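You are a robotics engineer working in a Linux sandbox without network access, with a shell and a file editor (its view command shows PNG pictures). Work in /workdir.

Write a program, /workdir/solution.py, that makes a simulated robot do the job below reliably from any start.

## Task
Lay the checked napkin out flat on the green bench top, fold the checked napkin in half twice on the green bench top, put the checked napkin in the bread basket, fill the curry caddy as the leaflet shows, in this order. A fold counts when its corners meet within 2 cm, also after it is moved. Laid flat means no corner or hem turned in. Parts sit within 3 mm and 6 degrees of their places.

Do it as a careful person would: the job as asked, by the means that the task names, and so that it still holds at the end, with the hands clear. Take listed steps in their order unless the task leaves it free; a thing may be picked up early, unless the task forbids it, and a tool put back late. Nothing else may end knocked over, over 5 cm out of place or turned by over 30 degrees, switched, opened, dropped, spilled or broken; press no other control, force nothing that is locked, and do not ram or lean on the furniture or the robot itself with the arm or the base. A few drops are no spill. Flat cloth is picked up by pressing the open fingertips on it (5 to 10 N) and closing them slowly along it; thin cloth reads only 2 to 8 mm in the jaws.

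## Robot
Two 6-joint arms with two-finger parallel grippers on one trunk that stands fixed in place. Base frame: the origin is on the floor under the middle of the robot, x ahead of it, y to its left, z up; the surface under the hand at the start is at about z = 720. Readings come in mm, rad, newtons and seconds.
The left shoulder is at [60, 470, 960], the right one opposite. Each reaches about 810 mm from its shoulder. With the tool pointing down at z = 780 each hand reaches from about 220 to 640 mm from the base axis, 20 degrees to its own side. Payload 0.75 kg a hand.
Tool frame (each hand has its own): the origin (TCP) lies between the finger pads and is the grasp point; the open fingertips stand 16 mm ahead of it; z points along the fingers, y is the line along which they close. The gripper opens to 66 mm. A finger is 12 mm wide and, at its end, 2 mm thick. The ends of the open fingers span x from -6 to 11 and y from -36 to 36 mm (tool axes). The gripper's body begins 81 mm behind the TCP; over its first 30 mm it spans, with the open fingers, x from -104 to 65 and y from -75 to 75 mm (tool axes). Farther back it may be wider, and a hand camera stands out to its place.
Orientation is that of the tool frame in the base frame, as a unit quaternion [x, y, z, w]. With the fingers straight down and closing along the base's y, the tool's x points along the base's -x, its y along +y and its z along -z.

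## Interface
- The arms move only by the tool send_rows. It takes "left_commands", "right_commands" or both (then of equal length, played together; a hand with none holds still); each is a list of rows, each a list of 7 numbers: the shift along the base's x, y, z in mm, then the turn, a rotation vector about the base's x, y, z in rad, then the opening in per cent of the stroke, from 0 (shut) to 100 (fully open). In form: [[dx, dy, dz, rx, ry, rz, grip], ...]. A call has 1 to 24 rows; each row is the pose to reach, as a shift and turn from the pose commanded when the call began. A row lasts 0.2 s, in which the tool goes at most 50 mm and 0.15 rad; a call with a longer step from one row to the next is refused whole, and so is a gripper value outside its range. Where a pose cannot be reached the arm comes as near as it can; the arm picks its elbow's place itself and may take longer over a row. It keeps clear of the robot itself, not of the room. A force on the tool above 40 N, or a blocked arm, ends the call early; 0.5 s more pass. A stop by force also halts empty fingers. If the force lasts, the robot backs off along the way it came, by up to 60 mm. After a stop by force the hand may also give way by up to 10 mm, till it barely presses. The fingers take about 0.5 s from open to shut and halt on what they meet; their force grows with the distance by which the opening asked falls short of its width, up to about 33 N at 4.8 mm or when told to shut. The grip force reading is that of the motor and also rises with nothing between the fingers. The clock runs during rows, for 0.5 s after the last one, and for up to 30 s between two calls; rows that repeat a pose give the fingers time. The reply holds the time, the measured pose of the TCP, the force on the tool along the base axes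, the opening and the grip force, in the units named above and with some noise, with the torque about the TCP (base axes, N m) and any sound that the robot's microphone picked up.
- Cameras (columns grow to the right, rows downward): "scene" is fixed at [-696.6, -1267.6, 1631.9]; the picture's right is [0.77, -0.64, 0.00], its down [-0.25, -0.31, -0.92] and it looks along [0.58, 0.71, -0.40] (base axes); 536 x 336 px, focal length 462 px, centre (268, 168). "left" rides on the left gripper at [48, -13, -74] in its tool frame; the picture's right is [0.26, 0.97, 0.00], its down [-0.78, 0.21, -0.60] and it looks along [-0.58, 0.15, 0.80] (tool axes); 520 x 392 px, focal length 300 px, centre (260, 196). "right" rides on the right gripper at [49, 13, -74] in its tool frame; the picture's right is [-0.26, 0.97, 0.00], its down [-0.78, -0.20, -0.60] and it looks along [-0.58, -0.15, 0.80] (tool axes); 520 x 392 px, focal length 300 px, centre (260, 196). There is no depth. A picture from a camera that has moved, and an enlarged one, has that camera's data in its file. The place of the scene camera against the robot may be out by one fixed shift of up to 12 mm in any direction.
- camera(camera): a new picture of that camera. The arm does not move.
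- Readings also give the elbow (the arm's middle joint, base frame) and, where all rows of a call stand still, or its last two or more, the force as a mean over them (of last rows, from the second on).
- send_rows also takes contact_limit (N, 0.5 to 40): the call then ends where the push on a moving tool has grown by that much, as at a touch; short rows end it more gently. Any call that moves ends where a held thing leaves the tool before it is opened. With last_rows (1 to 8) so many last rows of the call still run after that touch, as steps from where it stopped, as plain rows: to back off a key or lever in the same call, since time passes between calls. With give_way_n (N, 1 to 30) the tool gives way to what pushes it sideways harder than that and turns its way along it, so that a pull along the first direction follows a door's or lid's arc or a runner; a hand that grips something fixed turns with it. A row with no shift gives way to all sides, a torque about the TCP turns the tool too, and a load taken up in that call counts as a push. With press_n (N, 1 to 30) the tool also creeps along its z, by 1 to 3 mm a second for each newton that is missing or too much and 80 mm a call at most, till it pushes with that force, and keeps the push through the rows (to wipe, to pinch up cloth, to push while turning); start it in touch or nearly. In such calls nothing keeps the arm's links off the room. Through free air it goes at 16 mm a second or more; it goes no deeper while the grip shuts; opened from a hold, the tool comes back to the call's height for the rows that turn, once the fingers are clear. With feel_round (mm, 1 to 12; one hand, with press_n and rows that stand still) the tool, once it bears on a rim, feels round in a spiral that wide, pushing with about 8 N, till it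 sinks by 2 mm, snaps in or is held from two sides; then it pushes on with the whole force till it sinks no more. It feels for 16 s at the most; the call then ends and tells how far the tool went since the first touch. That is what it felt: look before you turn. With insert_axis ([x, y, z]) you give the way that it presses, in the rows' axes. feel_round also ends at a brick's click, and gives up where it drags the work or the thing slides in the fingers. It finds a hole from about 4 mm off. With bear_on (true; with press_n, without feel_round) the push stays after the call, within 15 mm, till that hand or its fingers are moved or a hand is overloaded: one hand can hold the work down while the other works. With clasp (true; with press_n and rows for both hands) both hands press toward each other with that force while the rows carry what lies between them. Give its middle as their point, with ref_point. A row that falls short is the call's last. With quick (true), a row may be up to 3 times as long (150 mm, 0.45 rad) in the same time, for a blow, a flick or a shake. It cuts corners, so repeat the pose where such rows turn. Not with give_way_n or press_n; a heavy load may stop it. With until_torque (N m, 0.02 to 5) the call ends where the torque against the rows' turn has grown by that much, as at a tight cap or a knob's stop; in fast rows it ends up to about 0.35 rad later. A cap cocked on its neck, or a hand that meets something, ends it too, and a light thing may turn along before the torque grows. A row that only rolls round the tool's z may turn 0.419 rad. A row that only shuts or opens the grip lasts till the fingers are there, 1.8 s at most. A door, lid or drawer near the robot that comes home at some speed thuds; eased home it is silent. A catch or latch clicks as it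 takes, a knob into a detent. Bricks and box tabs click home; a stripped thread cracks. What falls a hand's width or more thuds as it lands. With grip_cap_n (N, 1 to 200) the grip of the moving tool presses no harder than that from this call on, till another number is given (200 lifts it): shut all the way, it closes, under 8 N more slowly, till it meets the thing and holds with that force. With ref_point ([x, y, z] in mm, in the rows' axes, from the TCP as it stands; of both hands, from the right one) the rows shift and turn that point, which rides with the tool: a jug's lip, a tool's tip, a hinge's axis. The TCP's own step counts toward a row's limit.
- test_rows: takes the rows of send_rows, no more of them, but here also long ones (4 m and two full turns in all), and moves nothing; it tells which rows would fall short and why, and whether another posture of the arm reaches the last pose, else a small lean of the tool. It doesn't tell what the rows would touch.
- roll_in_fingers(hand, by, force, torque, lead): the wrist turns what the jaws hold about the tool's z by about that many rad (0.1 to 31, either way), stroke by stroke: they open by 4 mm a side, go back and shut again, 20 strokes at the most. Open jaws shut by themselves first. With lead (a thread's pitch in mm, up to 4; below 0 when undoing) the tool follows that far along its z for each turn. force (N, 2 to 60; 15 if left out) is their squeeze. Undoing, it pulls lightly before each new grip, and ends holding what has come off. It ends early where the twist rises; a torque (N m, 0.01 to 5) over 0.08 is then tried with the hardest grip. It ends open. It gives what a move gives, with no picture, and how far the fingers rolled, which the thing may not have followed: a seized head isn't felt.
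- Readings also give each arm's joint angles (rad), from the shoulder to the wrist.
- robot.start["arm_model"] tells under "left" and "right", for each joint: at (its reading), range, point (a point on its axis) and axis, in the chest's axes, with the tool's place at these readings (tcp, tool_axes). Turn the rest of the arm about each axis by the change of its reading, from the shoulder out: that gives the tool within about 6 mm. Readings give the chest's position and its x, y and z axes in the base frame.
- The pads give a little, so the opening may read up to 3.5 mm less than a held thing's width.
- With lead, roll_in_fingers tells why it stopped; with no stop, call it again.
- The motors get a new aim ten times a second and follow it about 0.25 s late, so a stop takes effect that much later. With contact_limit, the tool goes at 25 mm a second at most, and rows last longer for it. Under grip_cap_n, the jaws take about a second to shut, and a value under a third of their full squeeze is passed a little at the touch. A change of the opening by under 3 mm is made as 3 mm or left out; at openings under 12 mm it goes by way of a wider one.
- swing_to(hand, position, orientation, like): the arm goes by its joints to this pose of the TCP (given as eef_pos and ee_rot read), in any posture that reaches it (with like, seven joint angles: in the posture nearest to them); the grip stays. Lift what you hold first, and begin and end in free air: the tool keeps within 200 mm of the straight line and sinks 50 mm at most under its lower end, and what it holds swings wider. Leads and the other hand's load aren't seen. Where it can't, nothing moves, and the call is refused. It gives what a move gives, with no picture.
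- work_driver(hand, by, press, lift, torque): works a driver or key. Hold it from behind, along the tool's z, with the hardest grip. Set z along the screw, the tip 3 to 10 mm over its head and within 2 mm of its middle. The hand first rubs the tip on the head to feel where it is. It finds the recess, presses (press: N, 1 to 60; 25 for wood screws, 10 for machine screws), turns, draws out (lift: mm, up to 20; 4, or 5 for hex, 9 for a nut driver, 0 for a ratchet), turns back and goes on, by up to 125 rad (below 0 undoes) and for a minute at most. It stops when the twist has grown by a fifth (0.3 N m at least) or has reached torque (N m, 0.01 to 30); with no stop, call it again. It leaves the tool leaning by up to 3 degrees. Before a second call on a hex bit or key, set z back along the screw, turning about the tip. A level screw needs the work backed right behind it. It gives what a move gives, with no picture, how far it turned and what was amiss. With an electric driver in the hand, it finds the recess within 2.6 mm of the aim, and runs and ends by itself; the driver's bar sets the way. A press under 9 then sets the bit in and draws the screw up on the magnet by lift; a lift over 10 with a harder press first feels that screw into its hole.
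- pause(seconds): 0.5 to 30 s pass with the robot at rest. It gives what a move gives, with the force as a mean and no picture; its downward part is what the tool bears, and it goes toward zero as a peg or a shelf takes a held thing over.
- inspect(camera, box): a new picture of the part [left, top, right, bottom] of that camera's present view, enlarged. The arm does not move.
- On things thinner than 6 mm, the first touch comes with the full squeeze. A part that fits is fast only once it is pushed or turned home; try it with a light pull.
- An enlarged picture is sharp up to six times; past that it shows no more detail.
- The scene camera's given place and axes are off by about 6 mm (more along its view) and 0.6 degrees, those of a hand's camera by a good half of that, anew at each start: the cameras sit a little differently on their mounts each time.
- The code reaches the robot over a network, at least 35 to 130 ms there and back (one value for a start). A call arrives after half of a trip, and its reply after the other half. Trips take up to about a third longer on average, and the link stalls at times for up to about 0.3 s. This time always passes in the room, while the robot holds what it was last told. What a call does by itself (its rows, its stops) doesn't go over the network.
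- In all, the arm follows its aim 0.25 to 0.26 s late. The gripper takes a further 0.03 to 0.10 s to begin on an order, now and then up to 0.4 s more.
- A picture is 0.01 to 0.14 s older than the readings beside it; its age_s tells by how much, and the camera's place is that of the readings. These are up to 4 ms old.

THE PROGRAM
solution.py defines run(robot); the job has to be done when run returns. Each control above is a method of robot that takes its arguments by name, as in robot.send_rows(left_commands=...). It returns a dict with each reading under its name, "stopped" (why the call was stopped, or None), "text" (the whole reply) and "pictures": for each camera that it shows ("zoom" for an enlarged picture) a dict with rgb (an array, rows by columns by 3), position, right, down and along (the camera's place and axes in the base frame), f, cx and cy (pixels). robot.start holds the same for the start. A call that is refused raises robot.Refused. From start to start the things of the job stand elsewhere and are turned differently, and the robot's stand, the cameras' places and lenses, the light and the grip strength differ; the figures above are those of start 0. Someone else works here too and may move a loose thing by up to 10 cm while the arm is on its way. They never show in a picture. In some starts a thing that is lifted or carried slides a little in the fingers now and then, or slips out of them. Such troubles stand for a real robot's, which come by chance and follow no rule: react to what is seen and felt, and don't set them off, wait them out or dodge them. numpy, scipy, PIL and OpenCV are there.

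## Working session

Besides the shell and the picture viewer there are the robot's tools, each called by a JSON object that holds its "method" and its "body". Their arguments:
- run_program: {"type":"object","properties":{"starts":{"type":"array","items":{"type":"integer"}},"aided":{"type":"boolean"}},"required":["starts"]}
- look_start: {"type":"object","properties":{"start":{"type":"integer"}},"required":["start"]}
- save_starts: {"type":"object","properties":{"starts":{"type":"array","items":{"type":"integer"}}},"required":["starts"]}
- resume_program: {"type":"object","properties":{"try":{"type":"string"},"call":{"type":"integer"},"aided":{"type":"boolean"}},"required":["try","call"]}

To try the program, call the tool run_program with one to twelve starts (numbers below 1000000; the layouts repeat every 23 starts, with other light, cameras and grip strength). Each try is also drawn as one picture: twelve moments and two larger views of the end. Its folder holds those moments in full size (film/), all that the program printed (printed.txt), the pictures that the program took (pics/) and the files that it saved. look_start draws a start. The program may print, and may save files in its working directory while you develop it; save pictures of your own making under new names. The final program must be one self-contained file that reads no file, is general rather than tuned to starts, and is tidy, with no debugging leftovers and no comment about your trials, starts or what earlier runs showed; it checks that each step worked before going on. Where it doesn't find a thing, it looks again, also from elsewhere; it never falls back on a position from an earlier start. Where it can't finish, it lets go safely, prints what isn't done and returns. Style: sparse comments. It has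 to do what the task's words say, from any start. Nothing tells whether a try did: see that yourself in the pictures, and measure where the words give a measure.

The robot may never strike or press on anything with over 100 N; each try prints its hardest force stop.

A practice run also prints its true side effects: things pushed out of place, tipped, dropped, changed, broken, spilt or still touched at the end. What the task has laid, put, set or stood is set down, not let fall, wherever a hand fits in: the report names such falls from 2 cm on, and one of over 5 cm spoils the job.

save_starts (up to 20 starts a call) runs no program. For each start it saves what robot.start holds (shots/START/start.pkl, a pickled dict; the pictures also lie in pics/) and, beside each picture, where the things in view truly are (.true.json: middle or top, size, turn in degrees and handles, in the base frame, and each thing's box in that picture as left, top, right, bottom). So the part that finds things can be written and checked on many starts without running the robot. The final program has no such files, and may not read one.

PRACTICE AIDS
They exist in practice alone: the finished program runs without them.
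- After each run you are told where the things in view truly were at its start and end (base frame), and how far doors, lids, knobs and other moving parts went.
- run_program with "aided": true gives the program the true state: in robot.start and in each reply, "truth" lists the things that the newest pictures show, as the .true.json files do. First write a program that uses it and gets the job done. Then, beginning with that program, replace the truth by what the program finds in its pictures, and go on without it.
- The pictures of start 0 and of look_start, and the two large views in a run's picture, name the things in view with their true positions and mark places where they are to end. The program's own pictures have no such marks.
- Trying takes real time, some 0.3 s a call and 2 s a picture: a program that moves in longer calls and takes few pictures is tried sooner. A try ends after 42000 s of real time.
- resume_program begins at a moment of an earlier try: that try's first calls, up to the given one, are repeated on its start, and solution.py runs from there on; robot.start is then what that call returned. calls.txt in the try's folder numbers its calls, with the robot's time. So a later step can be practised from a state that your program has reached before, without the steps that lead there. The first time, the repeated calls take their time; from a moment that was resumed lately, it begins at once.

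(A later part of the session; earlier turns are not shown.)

```bash
cd /workdir && cat build.sh && wc -l src/*.py exp/*.py && cat src/a_geom.py src/c_rig.py
```

```text
#!/bin/bash
# build.sh [exp file]: no argument = final program
cd /workdir
if [ -z "$1" ]; then cat src/[a-z]_*.py > solution.py; else cat src/[a-z]_*.py exp/trace.py exp/$1.py > solution.py; fi
python3 -m py_compile solution.py && wc -l solution.py
   132 src/a_geom.py
   370 src/b_view.py
   186 src/c_rig.py
   148 src/core0.py
   113 src/d_bench.py
    98 src/e_cloth.py
   221 src/f_parts.py
    79 src/g_basket.py
   317 src/h_napkin.py
    28 src/z_main.py
   102 exp/common.py
    18 exp/e1.py
    26 exp/e2.py
    21 exp/e3.py
    63 exp/e4.py
   117 exp/e5.py
    38 exp/e6.py
    13 exp/e7.py
    15 exp/e8.py
    15 exp/e9.py
   125 exp/lib5.py
    10 exp/m1.py
     7 exp/t1.py
    18 exp/t2.py
    27 exp/t3.py
    87 exp/trace.py
  2394 total
"""Lays out and folds the napkin, puts it in the basket, then fills the curry caddy."""
import itertools
import math

import cv2
import numpy as np
from scipy import ndimage
from scipy.optimize import least_squares
from scipy.spatial.transform import Rotation

HANDS = ("left", "right")
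SIDE = {"left": -1.0, "right": 1.0}
BENCH = 720.0
TIP = 16.0
UP = np.array([0.0, 0.0, 1.0])


class Failed(Exception):
    pass


# ---------------------------------------------------------------- geometry

def vec(*a):
    return np.array(a, float)


def norm(v):
    return float(np.linalg.norm(v))


def unit(v):
    return np.asarray(v, float) / (norm(v) + 1e-12)


def heading(a):
    return vec(math.cos(a), math.sin(a))


def angle(v):
    return math.atan2(v[1], v[0])


def wrap(a, period=2 * math.pi):
    return (a + period / 2) % period - period / 2


def perp(v):
    return vec(-v[1], v[0])


def above(xy, height=0.0):
    return vec(xy[0], xy[1], BENCH + height)


def rot(v):
    return cv2.Rodrigues(np.asarray(v, float))[0]


def rotvec(m):
    return Rotation.from_matrix(m).as_rotvec()


def rz(a):
    c, s = math.cos(a), math.sin(a)
    return np.array([[c, -s, 0], [s, c, 0], [0, 0, 1.0]])


def ry(a):
    c, s = math.cos(a), math.sin(a)
    return np.array([[c, 0, s], [0, 1.0, 0], [-s, 0, c]])


def tool(yaw, lean=0.0, toward=None):
    """Fingers down, closing across `yaw`, their tips swung by `lean` toward `toward`."""
    toward = yaw if toward is None else toward
    return rz(toward) @ ry(-lean) @ rz(yaw - toward) @ ry(math.pi)


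# ---------------------------------------------------------------- arm model

LOW = vec(-3.054, -1.815, 0.035, -3.054, -1.833, -3.054)
HIGH = vec(3.054, 1.222, 3.107, 3.054, 2.199, 3.054)
UPPER, BEND, FORE, HAND = 305.9, 0.1963, 300.0, 200.0


def shoulder(h):
    return vec(60, -470 * SIDE[h], 960)


def bearing(h, p):
    return angle(np.asarray(p)[:2] - shoulder(h)[:2])


def chain(h, q):
    """Elbow, wrist, TCP, forearm frame, wrist frame and tool frame at joint angles q."""
    s = SIDE[h]
    base = rz(s * q[0])
    fore = base @ ry(q[1] + q[2])
    rolled = fore @ rz(s * q[3])
    r = rolled @ ry(q[4]) @ rz(s * q[5])
    elbow = shoulder(h) + UPPER * (base @ ry(q[1] + BEND))[:, 2]
    wrist = elbow + FORE * fore[:, 2]
    return elbow, wrist, wrist + HAND * r[:, 2], fore, rolled, r


def ik(h, p, r):
    s = SIDE[h]
    w = p - HAND * r[:, 2] - shoulder(h)
    c = (w @ w - UPPER ** 2 - FORE ** 2) / (2 * UPPER * FORE)
    e = math.acos(max(-1.0, min(1.0, c)))
    up = math.atan2(math.hypot(w[0], w[1]), w[2]) - math.atan2(FORE * math.sin(e), UPPER + FORE * math.cos(e))
    m = (rz(angle(w)) @ ry(up + e)).T @ r
    return vec(s * angle(w), up - BEND, e + BEND, s * math.atan2(m[1, 2], m[0, 2]),
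               math.acos(max(-1.0, min(1.0, m[2, 2]))), s * math.atan2(m[2, 1], -m[2, 0]))


def reachable(h, p, r, spare=0.0):
    """Whether the pose is within the joints' ranges, with neither elbow nor wrist stretched straight."""
    q = ik(h, p, r)
    inside = (q > LOW + 0.08).all() and (q < HIGH - 0.08).all() and abs(q[5]) < 2.95 - 2 * spare
    return bool(inside and q[2] > 0.55 and q[4] > 0.3 + spare)


def weight_torques(h, q):
    elbow, wrist, _, fore, rolled, r = chain(h, q)
    s = shoulder(h)
    hand = wrist + 85 * r[:, 2]
    lever = [(0, UP), (0.8 * (elbow - s) / 2 + 0.7 * ((elbow + wrist) / 2 - s) + 0.9 * (hand - s), fore[:, 1]),
             (0.7 * (wrist - elbow) / 2 + 0.9 * (hand - elbow), fore[:, 1]),
             (0.9 * (hand - wrist), SIDE[h] * fore[:, 2]), (0.9 * (hand - wrist), rolled[:, 1])]
    return vec(0, *[(a[0] * x[1] - a[1] * x[0]) * -0.00981 for a, x in lever[1:]], 0)


# ---------------------------------------------------------------- moving the hands

STROKE = 66.0
DOWN = {"insert_axis": [0, 0, -1]}
STAND_FRONT, STAND_TOP = 172.0, 885.0
HOME = {"left": (vec(340, 380, 900), tool(-0.4), STROKE), "right": (vec(340, -360, 900), tool(0.4), STROKE)}
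# how far each joint trails its aim through friction
TRAIL = np.radians([0.33, 0.38, 0.25, 0.3, 0.2, 0.2])


class Rig:
    """Moves the fingertips to true poses. A pose is (tip, rotation); openings are in mm."""

    def __init__(self, robot):
        self.robot = robot
        self.read = robot.start
        self.arms = {h: Arm(h) for h in HANDS}
        self.grip = {h: self.opening(h) for h in HANDS}
        self.way = {h: np.zeros(6) for h in HANDS}
        self.tint = {h: None for h in HANDS}

    def joints(self, h):
        r = Rotation.from_quat(self.read[h + "_ee_rot"]).as_matrix()
        return ik(h, np.asarray(self.read[h + "_eef_pos"], float), r)

    def pose(self, h):
        p, r = self.arms[h].true(self.joints(h))
        return p + TIP * r[:, 2], r

    def opening(self, h):
        return self.read[h + "_opening"]

    def look(self, h, box=None):
        reply = self.robot.camera(camera=h) if box is None else self.robot.inspect(camera=h, box=box)
        view = View(self.arms[h], next(iter(reply["pictures"].values())), self.tint[h])
        if box is None:
            self.tint[h] = view.tint
        return view

    def send(self, rows, **options):
        self.read = self.robot.send_rows(**{h + "_commands": r for h, r in rows.items()}, **options)
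        for h, r in rows.items():
            self.grip[h] = r[-1][6] * STROKE / 100
        return not self.read["stopped"] and "out of reach" not in self.read["text"]

    def set_grip(self, openings, rows=1, **options):
        """Opens or shuts the hands in place, evenly over so many rows."""
        return self.send({h: [[0.0] * 6 + [float(g)] for g in np.linspace(self.grip[h], to, rows + 1)[1:] * 100 / STROKE]
                          for h, to in openings.items()}, **options)

    def follow(self, paths, **options):
        """Plays a list of (tip, rotation, opening) for each hand, one a row."""
        pace = 3.0 if options.get("quick") else 1.0
        for first in range(0, len(next(iter(paths.values()))), 24):
            rows = {}
            for h, path in paths.items():
                q = self.joints(h)
                start = chain(h, q + TRAIL * self.way[h])
                rows[h] = []
                last = np.zeros(6)
                for tip, r, opening in path[first:first + 24]:
                    to = self.arms[h].reading_for(tip, r)
                    self.way[h] = np.clip(self.way[h] + (to - q) / 0.001, -1, 1)
                    q = to
                    aim = chain(h, q + TRAIL * self.way[h])
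                    step = np.r_[aim[2] - start[2], rotvec(aim[5] @ start[5].T)] - last
                    last = last + step / max(1.0, norm(step[:3]) / 49.5 / pace, norm(step[3:]) / 0.148 / pace)
                    rows[h].append([*map(float, last), float(np.clip(opening * 100 / STROKE, 0, 100))])
            if not self.send(rows, **options):
                return False
        return True

    def swing(self, goals, quick=True):
        """Takes the hands through free air by their joints, easing in and out."""
        ends = {h: (joints_at(h, *self.pose(h)), joints_at(h, *g[:2])) for h, g in goals.items()}
        share = np.linspace(0, 1, 9)
        speed = 0.0
        for h, (a, b) in ends.items():
            poses = [chain(h, a + (b - a) * t) for t in share]
            speed = max(speed, *[8 * max(norm(p[2] - q[2]) / 44, norm(rotvec(p[5] @ q[5].T)) / 0.13)
                                 for p, q in zip(poses, poses[1:])])
        steps = np.r_[0.5, np.ones(int(speed / (2.4 if quick else 1.0))), 0.5, 0.15]
        share = np.cumsum(steps) / steps.sum()
        paths = {h: [(*pose_at(h, a + (b - a) * t), (*goals[h], self.grip[h])[2]) for t in share]
                 for h, (a, b) in ends.items()}
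        return self.follow(paths, quick=True)

    def move(self, goals, step=44.0, turn=0.13, **options):
        """Takes each hand through its list of poses; a third item is the opening to reach."""
        paths = {h: [] for h in goals}
        at = {h: (*self.pose(h), self.grip[h]) for h in goals}
        for leg in zip(*goals.values()):
            to = {h: (*g, at[h][2])[:3] for h, g in zip(goals, leg)}
            spin = {h: rotvec(to[h][1] @ at[h][1].T) for h in goals}
            count = math.ceil(max(max((norm(to[h][0] - at[h][0] - TIP * (to[h][1] - at[h][1])[:, 2])) / step,
                                      norm(spin[h]) / turn, 0.1) for h in goals))
            for h in goals:
                (p0, r0, g0), (p1, _, g1) = at[h], to[h]
                paths[h] += [(p0 + (p1 - p0) * t, rot(spin[h] * t) @ r0, g0 + (g1 - g0) * t)
                             for t in np.arange(1, count + 1) / count]
            at = to
        return self.follow(paths, **options)

    def go(self, h, *poses, **options):
        return self.move({h: poses}, **options)

    def settle(self, h, tip, r, within):
        """Goes to a pose and corrects what the soft joints leave over."""
        for _ in range(3):
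            if not self.go(h, (tip, r)):
                return False
            if norm(self.pose(h)[0] - tip) < within:
                break
        return True

    def glide(self, h, tip, r, heights):
        """Comes down to a pose at a slant, in ever shorter steps, so that no joint has to turn back."""
        slant = rz(bearing(h, tip)) @ vec(-0.35, 0.3, 1)
        for height in heights:
            self.go(h, (tip + height * slant, r))

    def touch(self, hands, force, rows=6):
        """Lowers the fingertips till they press with that force."""
        self.set_grip({h: self.grip[h] for h in hands}, rows, press_n=force, **DOWN)

    def home(self, hands=HANDS):
        self.rise(HANDS, 125)
        away = {h: HOME[h] for h in hands if norm(self.pose(h)[0] - HOME[h][0]) > 30}
        if away:
            self.swing(away)

    def rise(self, hands, height):
        poses = {h: self.pose(h) for h in hands}
        low = {h: [(above(p, height), r)] for h, (p, r) in poses.items() if p[2] < BENCH + height - 25}
        if low:
            self.move(low)


# balls that cover a hand: place from the fingertips in tool axes, and radius
BALLS = np.array([[x, y, -120, 30] for x in (-76, -20, 37) for y in (-47, 0, 47)]
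                 + [[3, y, z, 22] for y in (-18, 18) for z in (-30, -70)] + [[0, 0, -170, 55], [0, 0, -220, 55]], float)


def joints_at(h, tip, r):
    return ik(h, tip - TIP * r[:, 2], r)


def pose_at(h, q):
    c = chain(h, q)
    return c[2] + TIP * c[5][:, 2], c[5]


def hand_balls(h, tip, r):
    elbow, wrist = chain(h, joints_at(h, tip, r))[:2]
    forearm = [[*(wrist + (elbow - wrist) * t), 45] for t in (0.25, 0.5, 0.75, 1)]
    return np.vstack([np.c_[tip + BALLS[:, :3] @ r.T, BALLS[:, 3]], forearm])


def hands_apart(left, right):
    a, b = hand_balls("left", *left[:2]), hand_balls("right", *right[:2])
    return float((np.linalg.norm(a[:, None, :3] - b[:, :3], axis=2) - a[:, 3:] - b[:, 3]).min())


def can_reach(h, tip, r, spare=0.0):
    """Whether the joints allow the pose and the hand stays off the robot's own stand."""
    balls = tip + BALLS[:, :3] @ r.T
    off_stand = np.maximum(balls[:, 0] - STAND_FRONT, balls[:, 2] - STAND_TOP) > BALLS[:, 3]
    return bool(off_stand.all()) and reachable(h, tip - TIP * r[:, 2], r, spare)


def viewpoint(h, xy, height, yaws=None):
    """A pose from which the camera sees xy between the fingers, as nearly from above as it can."""
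    shift, turn = nominal_mount(h)
    ray = turn @ unit(vec(0.07 * SIDE[h], 0, 1))
    toward = bearing(h, xy)
    for back in np.arange(0, 1.3, 0.08):
        eye = above(xy - heading(toward) * back * height, height)
        for yaw in toward - SIDE[h] * vec(0.6, 1.2, 1.8) if yaws is None else yaws:
            axis = np.cross(tool(yaw) @ ray, unit(above(xy) - eye))
            r = rot(unit(axis) * math.asin(norm(axis))) @ tool(yaw)
            tip = eye - r @ shift + TIP * r[:, 2]
            if can_reach(h, tip, r):
                return tip, r, STROKE
    raise Failed("a place on the bench is out of the cameras' reach")
```

```bash
cd /workdir && cat src/h_napkin.py src/z_main.py
```

```text
# ---------------------------------------------------------------- handling the napkin

# how much cloth stands in the jaws on each side of a pinch
RIDGE = 21.0
LEANS = sorted(np.arange(-0.3, 0.56, 0.05), key=abs)


class Slipped(Exception):
    pass


def cloth_pose(h, xy, height, facing, lean=0.0, tilt=0.0):
    """Jaws closing along `facing`; tilt swings the tips that way, lean swings them toward the other hand."""
    return above(xy, height), rz(facing) @ ry(-tilt) @ tool(SIDE[h] * math.pi / 2, lean)


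def leans_for(spots):
    """The least leans at which the hands reach their spots (xy, facing) and stay clear of each other."""
    def fits(h, lean):
        return all(can_reach(h, *cloth_pose(h, spots[h][0], z, spots[h][1], lean), 0.15) for z in (0, 70))

    leans = {h: next((a for a in LEANS if fits(h, a)), None) for h in spots}
    if None in leans.values():
        return None
    while len(spots) == 2 and hands_apart(*[cloth_pose(h, spots[h][0], 0, spots[h][1], leans[h]) for h in HANDS]) < 22:
        free = [h for h in HANDS if leans[h] < 0.53 and fits(h, leans[h] + 0.05)]
        if not free:
            return None
        leans[min(free, key=leans.get)] += 0.05
    return leans


class Hold:
    """The hands that hold the napkin, side by side and moved as one."""

    def __init__(self, rig, leans, gap=0.0):
        self.rig, self.leans, self.gap = rig, leans, gap

    def poses(self, middle, height, facing=0.0, tilt=0.0):
        out = {}
        for h, lean in self.leans.items():
            xy = middle - SIDE[h] * perp(heading(facing)) * self.gap / 2
            changes = sorted(itertools.product(np.arange(-0.8, 0.81, 0.05), np.arange(0, 0.6, 0.1)),
                             key=lambda c: abs(c[0] - tilt) + 2 * c[1])
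            poses = (cloth_pose(h, xy, height, facing, lean + more, a) for a, more in [(tilt, 0)] + changes)
            out[h] = next((p for p in poses if can_reach(h, *p, 0.12)), cloth_pose(h, xy, height, facing, lean, tilt))
        return out

    def check(self):
        if min(self.rig.opening(h) for h in self.leans) < 0.7:
            raise Slipped

    def carry(self, *stops, **options):
        """Goes through stops of (middle, height, facing, tilt)."""
        poses = [self.poses(*stop) for stop in stops]
        arrived = self.rig.move({h: [p[h] for p in poses] for h in self.leans}, **options)
        self.check()
        return arrived

    def span(self):
        return norm(self.rig.pose("left")[0] - self.rig.pose("right")[0])

    def stretch(self, middle, height):
        """Draws the hands apart till the cloth between them is taut."""
        self.gap += 8
        self.carry((middle, height))
        if self.span() > self.gap - 6:
            self.gap = max(self.gap, 330.0)
            self.carry((middle, height), step=5, contact_limit=5)
        self.gap = self.span() - 4


class Napkin:
    def __init__(self, rig, bench, parts, basket):
        self.rig, self.bench, self.parts, self.basket = rig, bench, parts, basket
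        self.work = bench.work
        self.chance = np.random.default_rng(0)
        self.laid_toward = 0

    def look(self, xy=None):
        """Sees the napkin from above, from more than one place if a finger hides part of it."""
        rig, bench = self.rig, self.bench
        xy = self.work if xy is None else xy
        rig.rise(HANDS, 100)
        views, cloth = [], None
        for shift in ((0, 0), (0, 200), (0, -150)):
            aim = xy + shift if cloth is None or not cloth.found else (cloth.hidden + cloth.middle) / 2
            goals = {"left": viewpoint("left", aim, 590, (1.6, 1.3)), "right": HOME["right"]}
            if not rig.swing(goals):
                rig.home()
                rig.swing(goals)
            whole = rig.look("left")
            bench.note(whole)
            views += [rig.look("left", [80, 75, 400, 316]), whole]
            cloth = Cloth(views, bench)
            if cloth.found and cloth.hidden is None:
                break
        if not cloth.found:
            raise Failed("the napkin was not found")
        bench.cloth = cloth
        return cloth

    def pinch(self, spots, leans):
        """Presses the open fingertips on the cloth at each spot (xy, facing), closes them slowly and lifts."""
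        rig = self.rig

        def at(height, apart=0.0):
            middle = np.mean([s[0] for s in spots.values()], 0)
            return {h: (*cloth_pose(h, xy + unit(xy - middle) * apart, height, facing, leans[h]), PINCH)
                    for h, (xy, facing) in spots.items()}

        ready = {h: p if can_reach(h, *p[:2]) else at(90)[h] for h, p in at(110, 35).items()}
        if not rig.swing(ready):
            rig.home()
            rig.swing(ready)
        rig.move({h: [at(60)[h], at(35)[h]] for h in spots})
        rig.move({h: [at(16)[h], at(7)[h], at(3)[h]] for h in spots})
        rig.touch(spots, 7)
        closing = [[0.0] * 6 + [w * 100 / STROKE] for w in (50, 38, 26, 14, 0)]
        for _ in range(2):
            if rig.send({h: closing for h in spots}, press_n=7, grip_cap_n=200, **DOWN):
                break
            closing = closing[-1:]
        rig.move({h: [(*at(40)[h][:2], 0)] for h in spots}, step=20)
        if min(rig.opening(h) for h in spots) < 0.7:
            raise Slipped

    def drop(self):
        """Lowers whatever cloth the hands still hold and lets it go."""
        rig = self.rig
        holding = [h for h in HANDS if rig.grip[h] < 10 and rig.opening(h) > 0.7]
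        if holding:
            poses = {h: rig.pose(h) for h in HANDS}
            rig.move({h: [(above(p, 12 if h in holding else max(p[2] - BENCH - 400, 60)), r)]
                      for h, (p, r) in poses.items() if rig.grip[h] < 10}, step=30)
        rig.set_grip({h: max(rig.grip[h], 45) for h in HANDS})

    # ------------------------------------------------------------ making room

    def in_the_way(self, cloth):
        parts = self.bench.parts
        return [k for k in LOOSE if k in parts and
                (box_distance(parts[k], np.r_[self.work, 0], NAPKIN / 2) < 65 or cloth.distance(parts[k]) < 45)]

    def pull(self, cloth, goal):
        """Draws the napkin along the bench by its middle."""
        xy = GRID.reshape(-1, 2)[np.argmax(np.minimum(cloth.depth, 50) - 0.1 * np.linalg.norm(GRID - goal, axis=2))]
        goal = xy + goal - cloth.middle
        h = "left" if xy[1] + goal[1] > 0 else "right"
        facing = bearing(h, xy) - SIDE[h] * math.pi / 2
        leans = leans_for({h: (xy, facing)})
        if leans is None:
            raise Failed("the napkin is out of reach")
        try:
            self.pinch({h: (xy, facing)}, leans)
            Hold(self.rig, leans).carry((goal, 35, facing), step=25)
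        except Slipped:
            pass
        self.drop()

    def make_room(self, cloth):
        """Clears the work place of pots and lids, first drawing the napkin off any that it touches or hides."""
        parts = self.bench.parts
        for turn in range(5):
            missing = [k for k in LOOSE if k not in parts]
            touching = [parts[k] for k in LOOSE if k in parts and cloth.distance(parts[k]) < 33]
            if (missing or touching) and turn < 2:
                away = unit(cloth.middle - np.mean(touching, 0)) if touching else vec(0.4, -0.9)
                self.pull(cloth, np.clip(cloth.middle + 90 * away, self.work - 60, self.work + 60))
            elif self.in_the_way(cloth):
                self.rig.home(["right"])
                for key in self.in_the_way(cloth):
                    self.parts.move_aside(key)
            else:
                break
            cloth = self.look()
        return cloth

    # ------------------------------------------------------------ laying it flat

    def hem_spots(self, cloth, laid_toward, whim):
        """Two spots to lift the napkin by: far apart on one hem, with little cloth outside the line between them."""
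        edge, inward, flat, hem = cloth.holds()
        spot = edge + HEM_INSET * inward
        i, j = [k.ravel() for k in np.indices((len(edge),) * 2)]
        line = spot[i] - spot[j]
        gap = np.linalg.norm(line, axis=1)
        keep = (gap > 115) & (gap < 330) & (line[:, 1] > -0.4 * gap)
        i, j, gap, ahead = i[keep], j[keep], gap[keep], line[keep, ::-1] * vec(1, -1) / gap[keep, None]
        square = [(inward[k] * ahead).sum(1) for k in (i, j)]
        keep = (square[0] * square[1] > 0) & (np.minimum(abs(square[0]), abs(square[1])) > 0.45)
        i, j, gap, ahead, out = i[keep], j[keep], gap[keep], ahead[keep], -np.sign(square[0][keep])
        points = cloth.points[::1 + len(cloth.points) // 250]
        outside = ((points @ ahead.T - (spot[i] * ahead).sum(1)) * out > HEM_INSET + 6).mean(0)
        worth = (0.3 + hem + 0.2 * flat) * np.exp(whim * np.cos(np.arctan2(*inward.T) + self.chance.uniform(0, 7)))
        score = gap ** 1.5 * np.sqrt(worth[i] * worth[j] * abs(square[0] * square[1])[keep]) * (1 - 3 * outside)
        score *= 1 - 0.35 * (ahead[:, 0] * out * laid_toward > 0.7)
        failed = set()
        for k in np.argsort(-score):
            spots = {h: (spot[n], angle(-inward[n] * out[k])) for h, n in zip(HANDS, (i[k], j[k]))}
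            tried = [("left", i[k], out[k]), ("right", j[k], out[k]), (i[k] // 3, j[k] // 3)]
            if score[k] < 0 or len(failed) > 400:
                break
            if failed.intersection(tried):
                continue
            alone = [t for t in tried[:2] if not leans_for({t[0]: spots[t[0]]})]
            leans = None if alone else leans_for(spots)
            if leans and all(self.bench.headroom(h, *cloth_pose(h, s[0], 0, s[1], leans[h])) > 8 for h, s in spots.items()):
                return spots, leans, out[k]
            failed.update(alone or tried[2:])
        return None

    def spread(self, spots, leans, way):
        """Lifts the napkin by two spots, lets it hang taut and lays it down ahead (way 1) or toward the robot."""
        rig = self.rig
        self.pinch(spots, leans)
        left, right = spots["left"][0], spots["right"][0]
        middle, facing = (left + right) / 2, angle(-perp(left - right))
        hold = Hold(rig, leans, norm(left - right))
        hang = vec(350, self.work[1])
        hold.carry(*[(middle + (hang - middle) * t, z, facing * (1 - t)) for t, z in ((0.1, 130), (0.45, 230), (0.8, 300), (1, 330))], step=36)
        hold.stretch(hang, 330)
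        hold.leans = leans_for({h: (p[0][:2], 0.0) for h, p in hold.poses(hang, 0).items()}) or leans
        ahead = vec(way, 0)
        end = self.work + ahead * (NAPKIN / 2 - HEM_INSET - RIDGE - 12)
        run = min(315.0, end[0] - 215) if way > 0 else 290.0
        hold.carry((end - ahead * run, 315), step=32)
        hold.carry(*[(end - ahead * run * t, z) for t, z in ((0.9, 278), (0.72, 232), (0.12, 50), (-0.04, 30))], step=26)
        hold.carry((end + ahead * 12, 28), (end, 7), step=11)
        self.smooth_out(HANDS, ahead)

    def smooth_out(self, hands, ahead):
        """Opens the fingers while they press lightly, so that the flap beyond the pinch is laid out ahead."""
        self.rig.touch(hands, 3, 4)
        opening = [[*(ahead * (w / 2 + 8)), 0, 0, 0, 0, w * 100 / STROKE] for w in (14, 26, 38, 50, 50)]
        self.rig.send({h: opening for h in hands}, press_n=3, **DOWN)

    def unfold(self, cloth, turn):
        if self.in_the_way(cloth):
            cloth = self.make_room(cloth)
        plan = self.hem_spots(cloth, self.laid_toward, min(0.08 * turn, 0.5))
        if plan:
            self.spread(*plan)
            self.laid_toward = plan[2]
        else:
            self.pull(cloth, self.work)

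    # ------------------------------------------------------------ folding

    def lay_folded(self, hold, end, facing, way):
        """Lays down the halves that hang from the jaws, drawing the fold along `way` to its end, and lets go."""
        rig, back = self.rig, -way * heading(facing)
        hold.carry((end + back * 165, 162, facing, -0.1 * way), step=26)
        hold.carry(*[(end + back * d, z, facing, -tilt * way) for d, z, tilt in
                     ((150, 148, 0.15), (115, 122, 0.2), (22, 32, 0.35), (0, 12, 0.4))], step=20)
        rig.set_grip({h: 22 for h in hold.leans})
        poses = {h: rig.pose(h) for h in hold.leans}
        rig.move({h: [(p - 28 * r[:, 2], r), (p - 28 * r[:, 2] + 70 * UP, r)] for h, (p, r) in poses.items()}, step=22)

    def take(self, spots, gap=0.0):
        leans = leans_for(spots)
        if leans is None:
            raise Slipped
        self.pinch(spots, leans)
        return Hold(self.rig, leans, gap)

    def first_fold(self, cloth):
        """Lifts the napkin along its middle line, so that the halves hang together, and lays it down."""
        middle, facing, gap = cloth.corners().mean(0), wrap(cloth.turn(), math.pi / 2), 240.0
        hold = self.take({h: (middle - SIDE[h] * perp(heading(facing)) * gap / 2, facing) for h in HANDS}, gap)
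        end = vec(max(335, self.bench.front + 60), self.work[1])
        hold.carry((middle, 110, facing), (middle, 175, facing), ((middle + end + vec(165, 0)) / 2, 175, facing / 2), step=24)
        self.lay_folded(hold, end, 0.0, -1)

    def second_fold(self, cloth):
        middle, facing = cloth.corners().mean(0), wrap(cloth.turn() + math.pi / 2, math.pi) - math.pi / 2
        hold = self.take({"right": (middle, facing)})
        hold.carry((middle, 110, facing), (middle, 175, facing), step=24)
        self.lay_folded(hold, vec(self.work[0], self.work[1] - 115), -math.pi / 2, 1)

    def fold_twice(self, cloth):
        was_flat = False
        for turn in range(20):
            was_flat = was_flat or cloth.is_flat()
            try:
                if cloth.is_flat():
                    self.first_fold(cloth)
                elif was_flat and cloth.is_folded(NAPKIN):
                    self.second_fold(cloth)
                elif was_flat and cloth.is_folded(NAPKIN / 2):
                    return cloth
                else:
                    self.unfold(cloth, turn)
            except Slipped:
                self.drop()
            cloth = self.look()
        raise Failed("the napkin is not folded" if was_flat else "the napkin does not lie flat")

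    def stow(self, cloth):
        """Takes the folded napkin near its second fold and lays it in the basket."""
        rig, basket = self.rig, self.basket.find()
        facing = wrap(cloth.turn(), math.pi / 2) - math.pi / 2
        out = heading(facing)
        middle = cloth.corners().mean(0)
        xy = middle + out * ((cloth.outline - middle) @ out).max() - out * HEM_INSET
        hold = self.take({"right": (xy, facing)})
        hold.carry((xy - 30 * out, 85, facing), (xy - 70 * out, 140, facing), (xy - 70 * out, 175, facing), step=22)
        facing = wrap(basket[2], math.pi / 2) - math.pi / 2
        ahead = heading(facing)
        end = basket[:2] + ahead * (NAPKIN / 4 - HEM_INSET - RIDGE - 4)
        hold.leans = leans_for({"right": (end, facing)}) or hold.leans
        hold.carry((end - ahead * 95, 175, facing), step=22)
        hold.carry(*[(end - ahead * d, z, facing) for d, z in ((95, 125), (80, 100), (15, 38), (0, 12))], step=18)
        self.smooth_out(["right"], ahead)
        rig.rise(["right"], 125)


# ---------------------------------------------------------------- the job

# fingertips and attitude of each hand for the first look round
SURVEY = ((((300, 450, 1085), 0, -0.35), ((300, -220, 1085), 0.5, -0.15)),
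          (((400, 480, 1005), 0.9, -0.3), ((335, 25, 1065), 1.2, 0.45)),
          (((300, 330, 1045), -0.5, -0.25), ((280, -40, 965), 0.6, 0.1)),
          (((280, 440, 1135), -0.2, -0.2), ((276, -138, 1195), 1.73, 0.2, 0.06)),
          (((275, 190, 1190), -0.09, 0.31, -1.93), ((350, -300, 1085), 0.9, -0.3)),
          (((388, 75, 1230), 1.24, 0.92, -1.62), ((330, -330, 985), 0.2, -0.3)))


def survey(rig):
    """Looks over the bench with both hands and fits the arms to the pictures."""
    views = [rig.look(h) for h in HANDS]
    for shift in ((0, 0, 0), (30, 50, -40), (20, -50, -60)):
        for stop in SURVEY:
            rig.swing({h: (vec(*s[0]) + shift, tool(*s[1:]), STROKE) for h, s in zip(HANDS, stop)})
            views += [rig.look(h) for h in HANDS]
        parts, basket = calibrate(rig.arms, views)
        if basket is not None and all(("ring", c) in parts for c in COLOURS):
            return Bench(views, parts, basket)
    raise Failed("the basket or the caddy was not found")


def run(robot):
    rig = Rig(robot)
```

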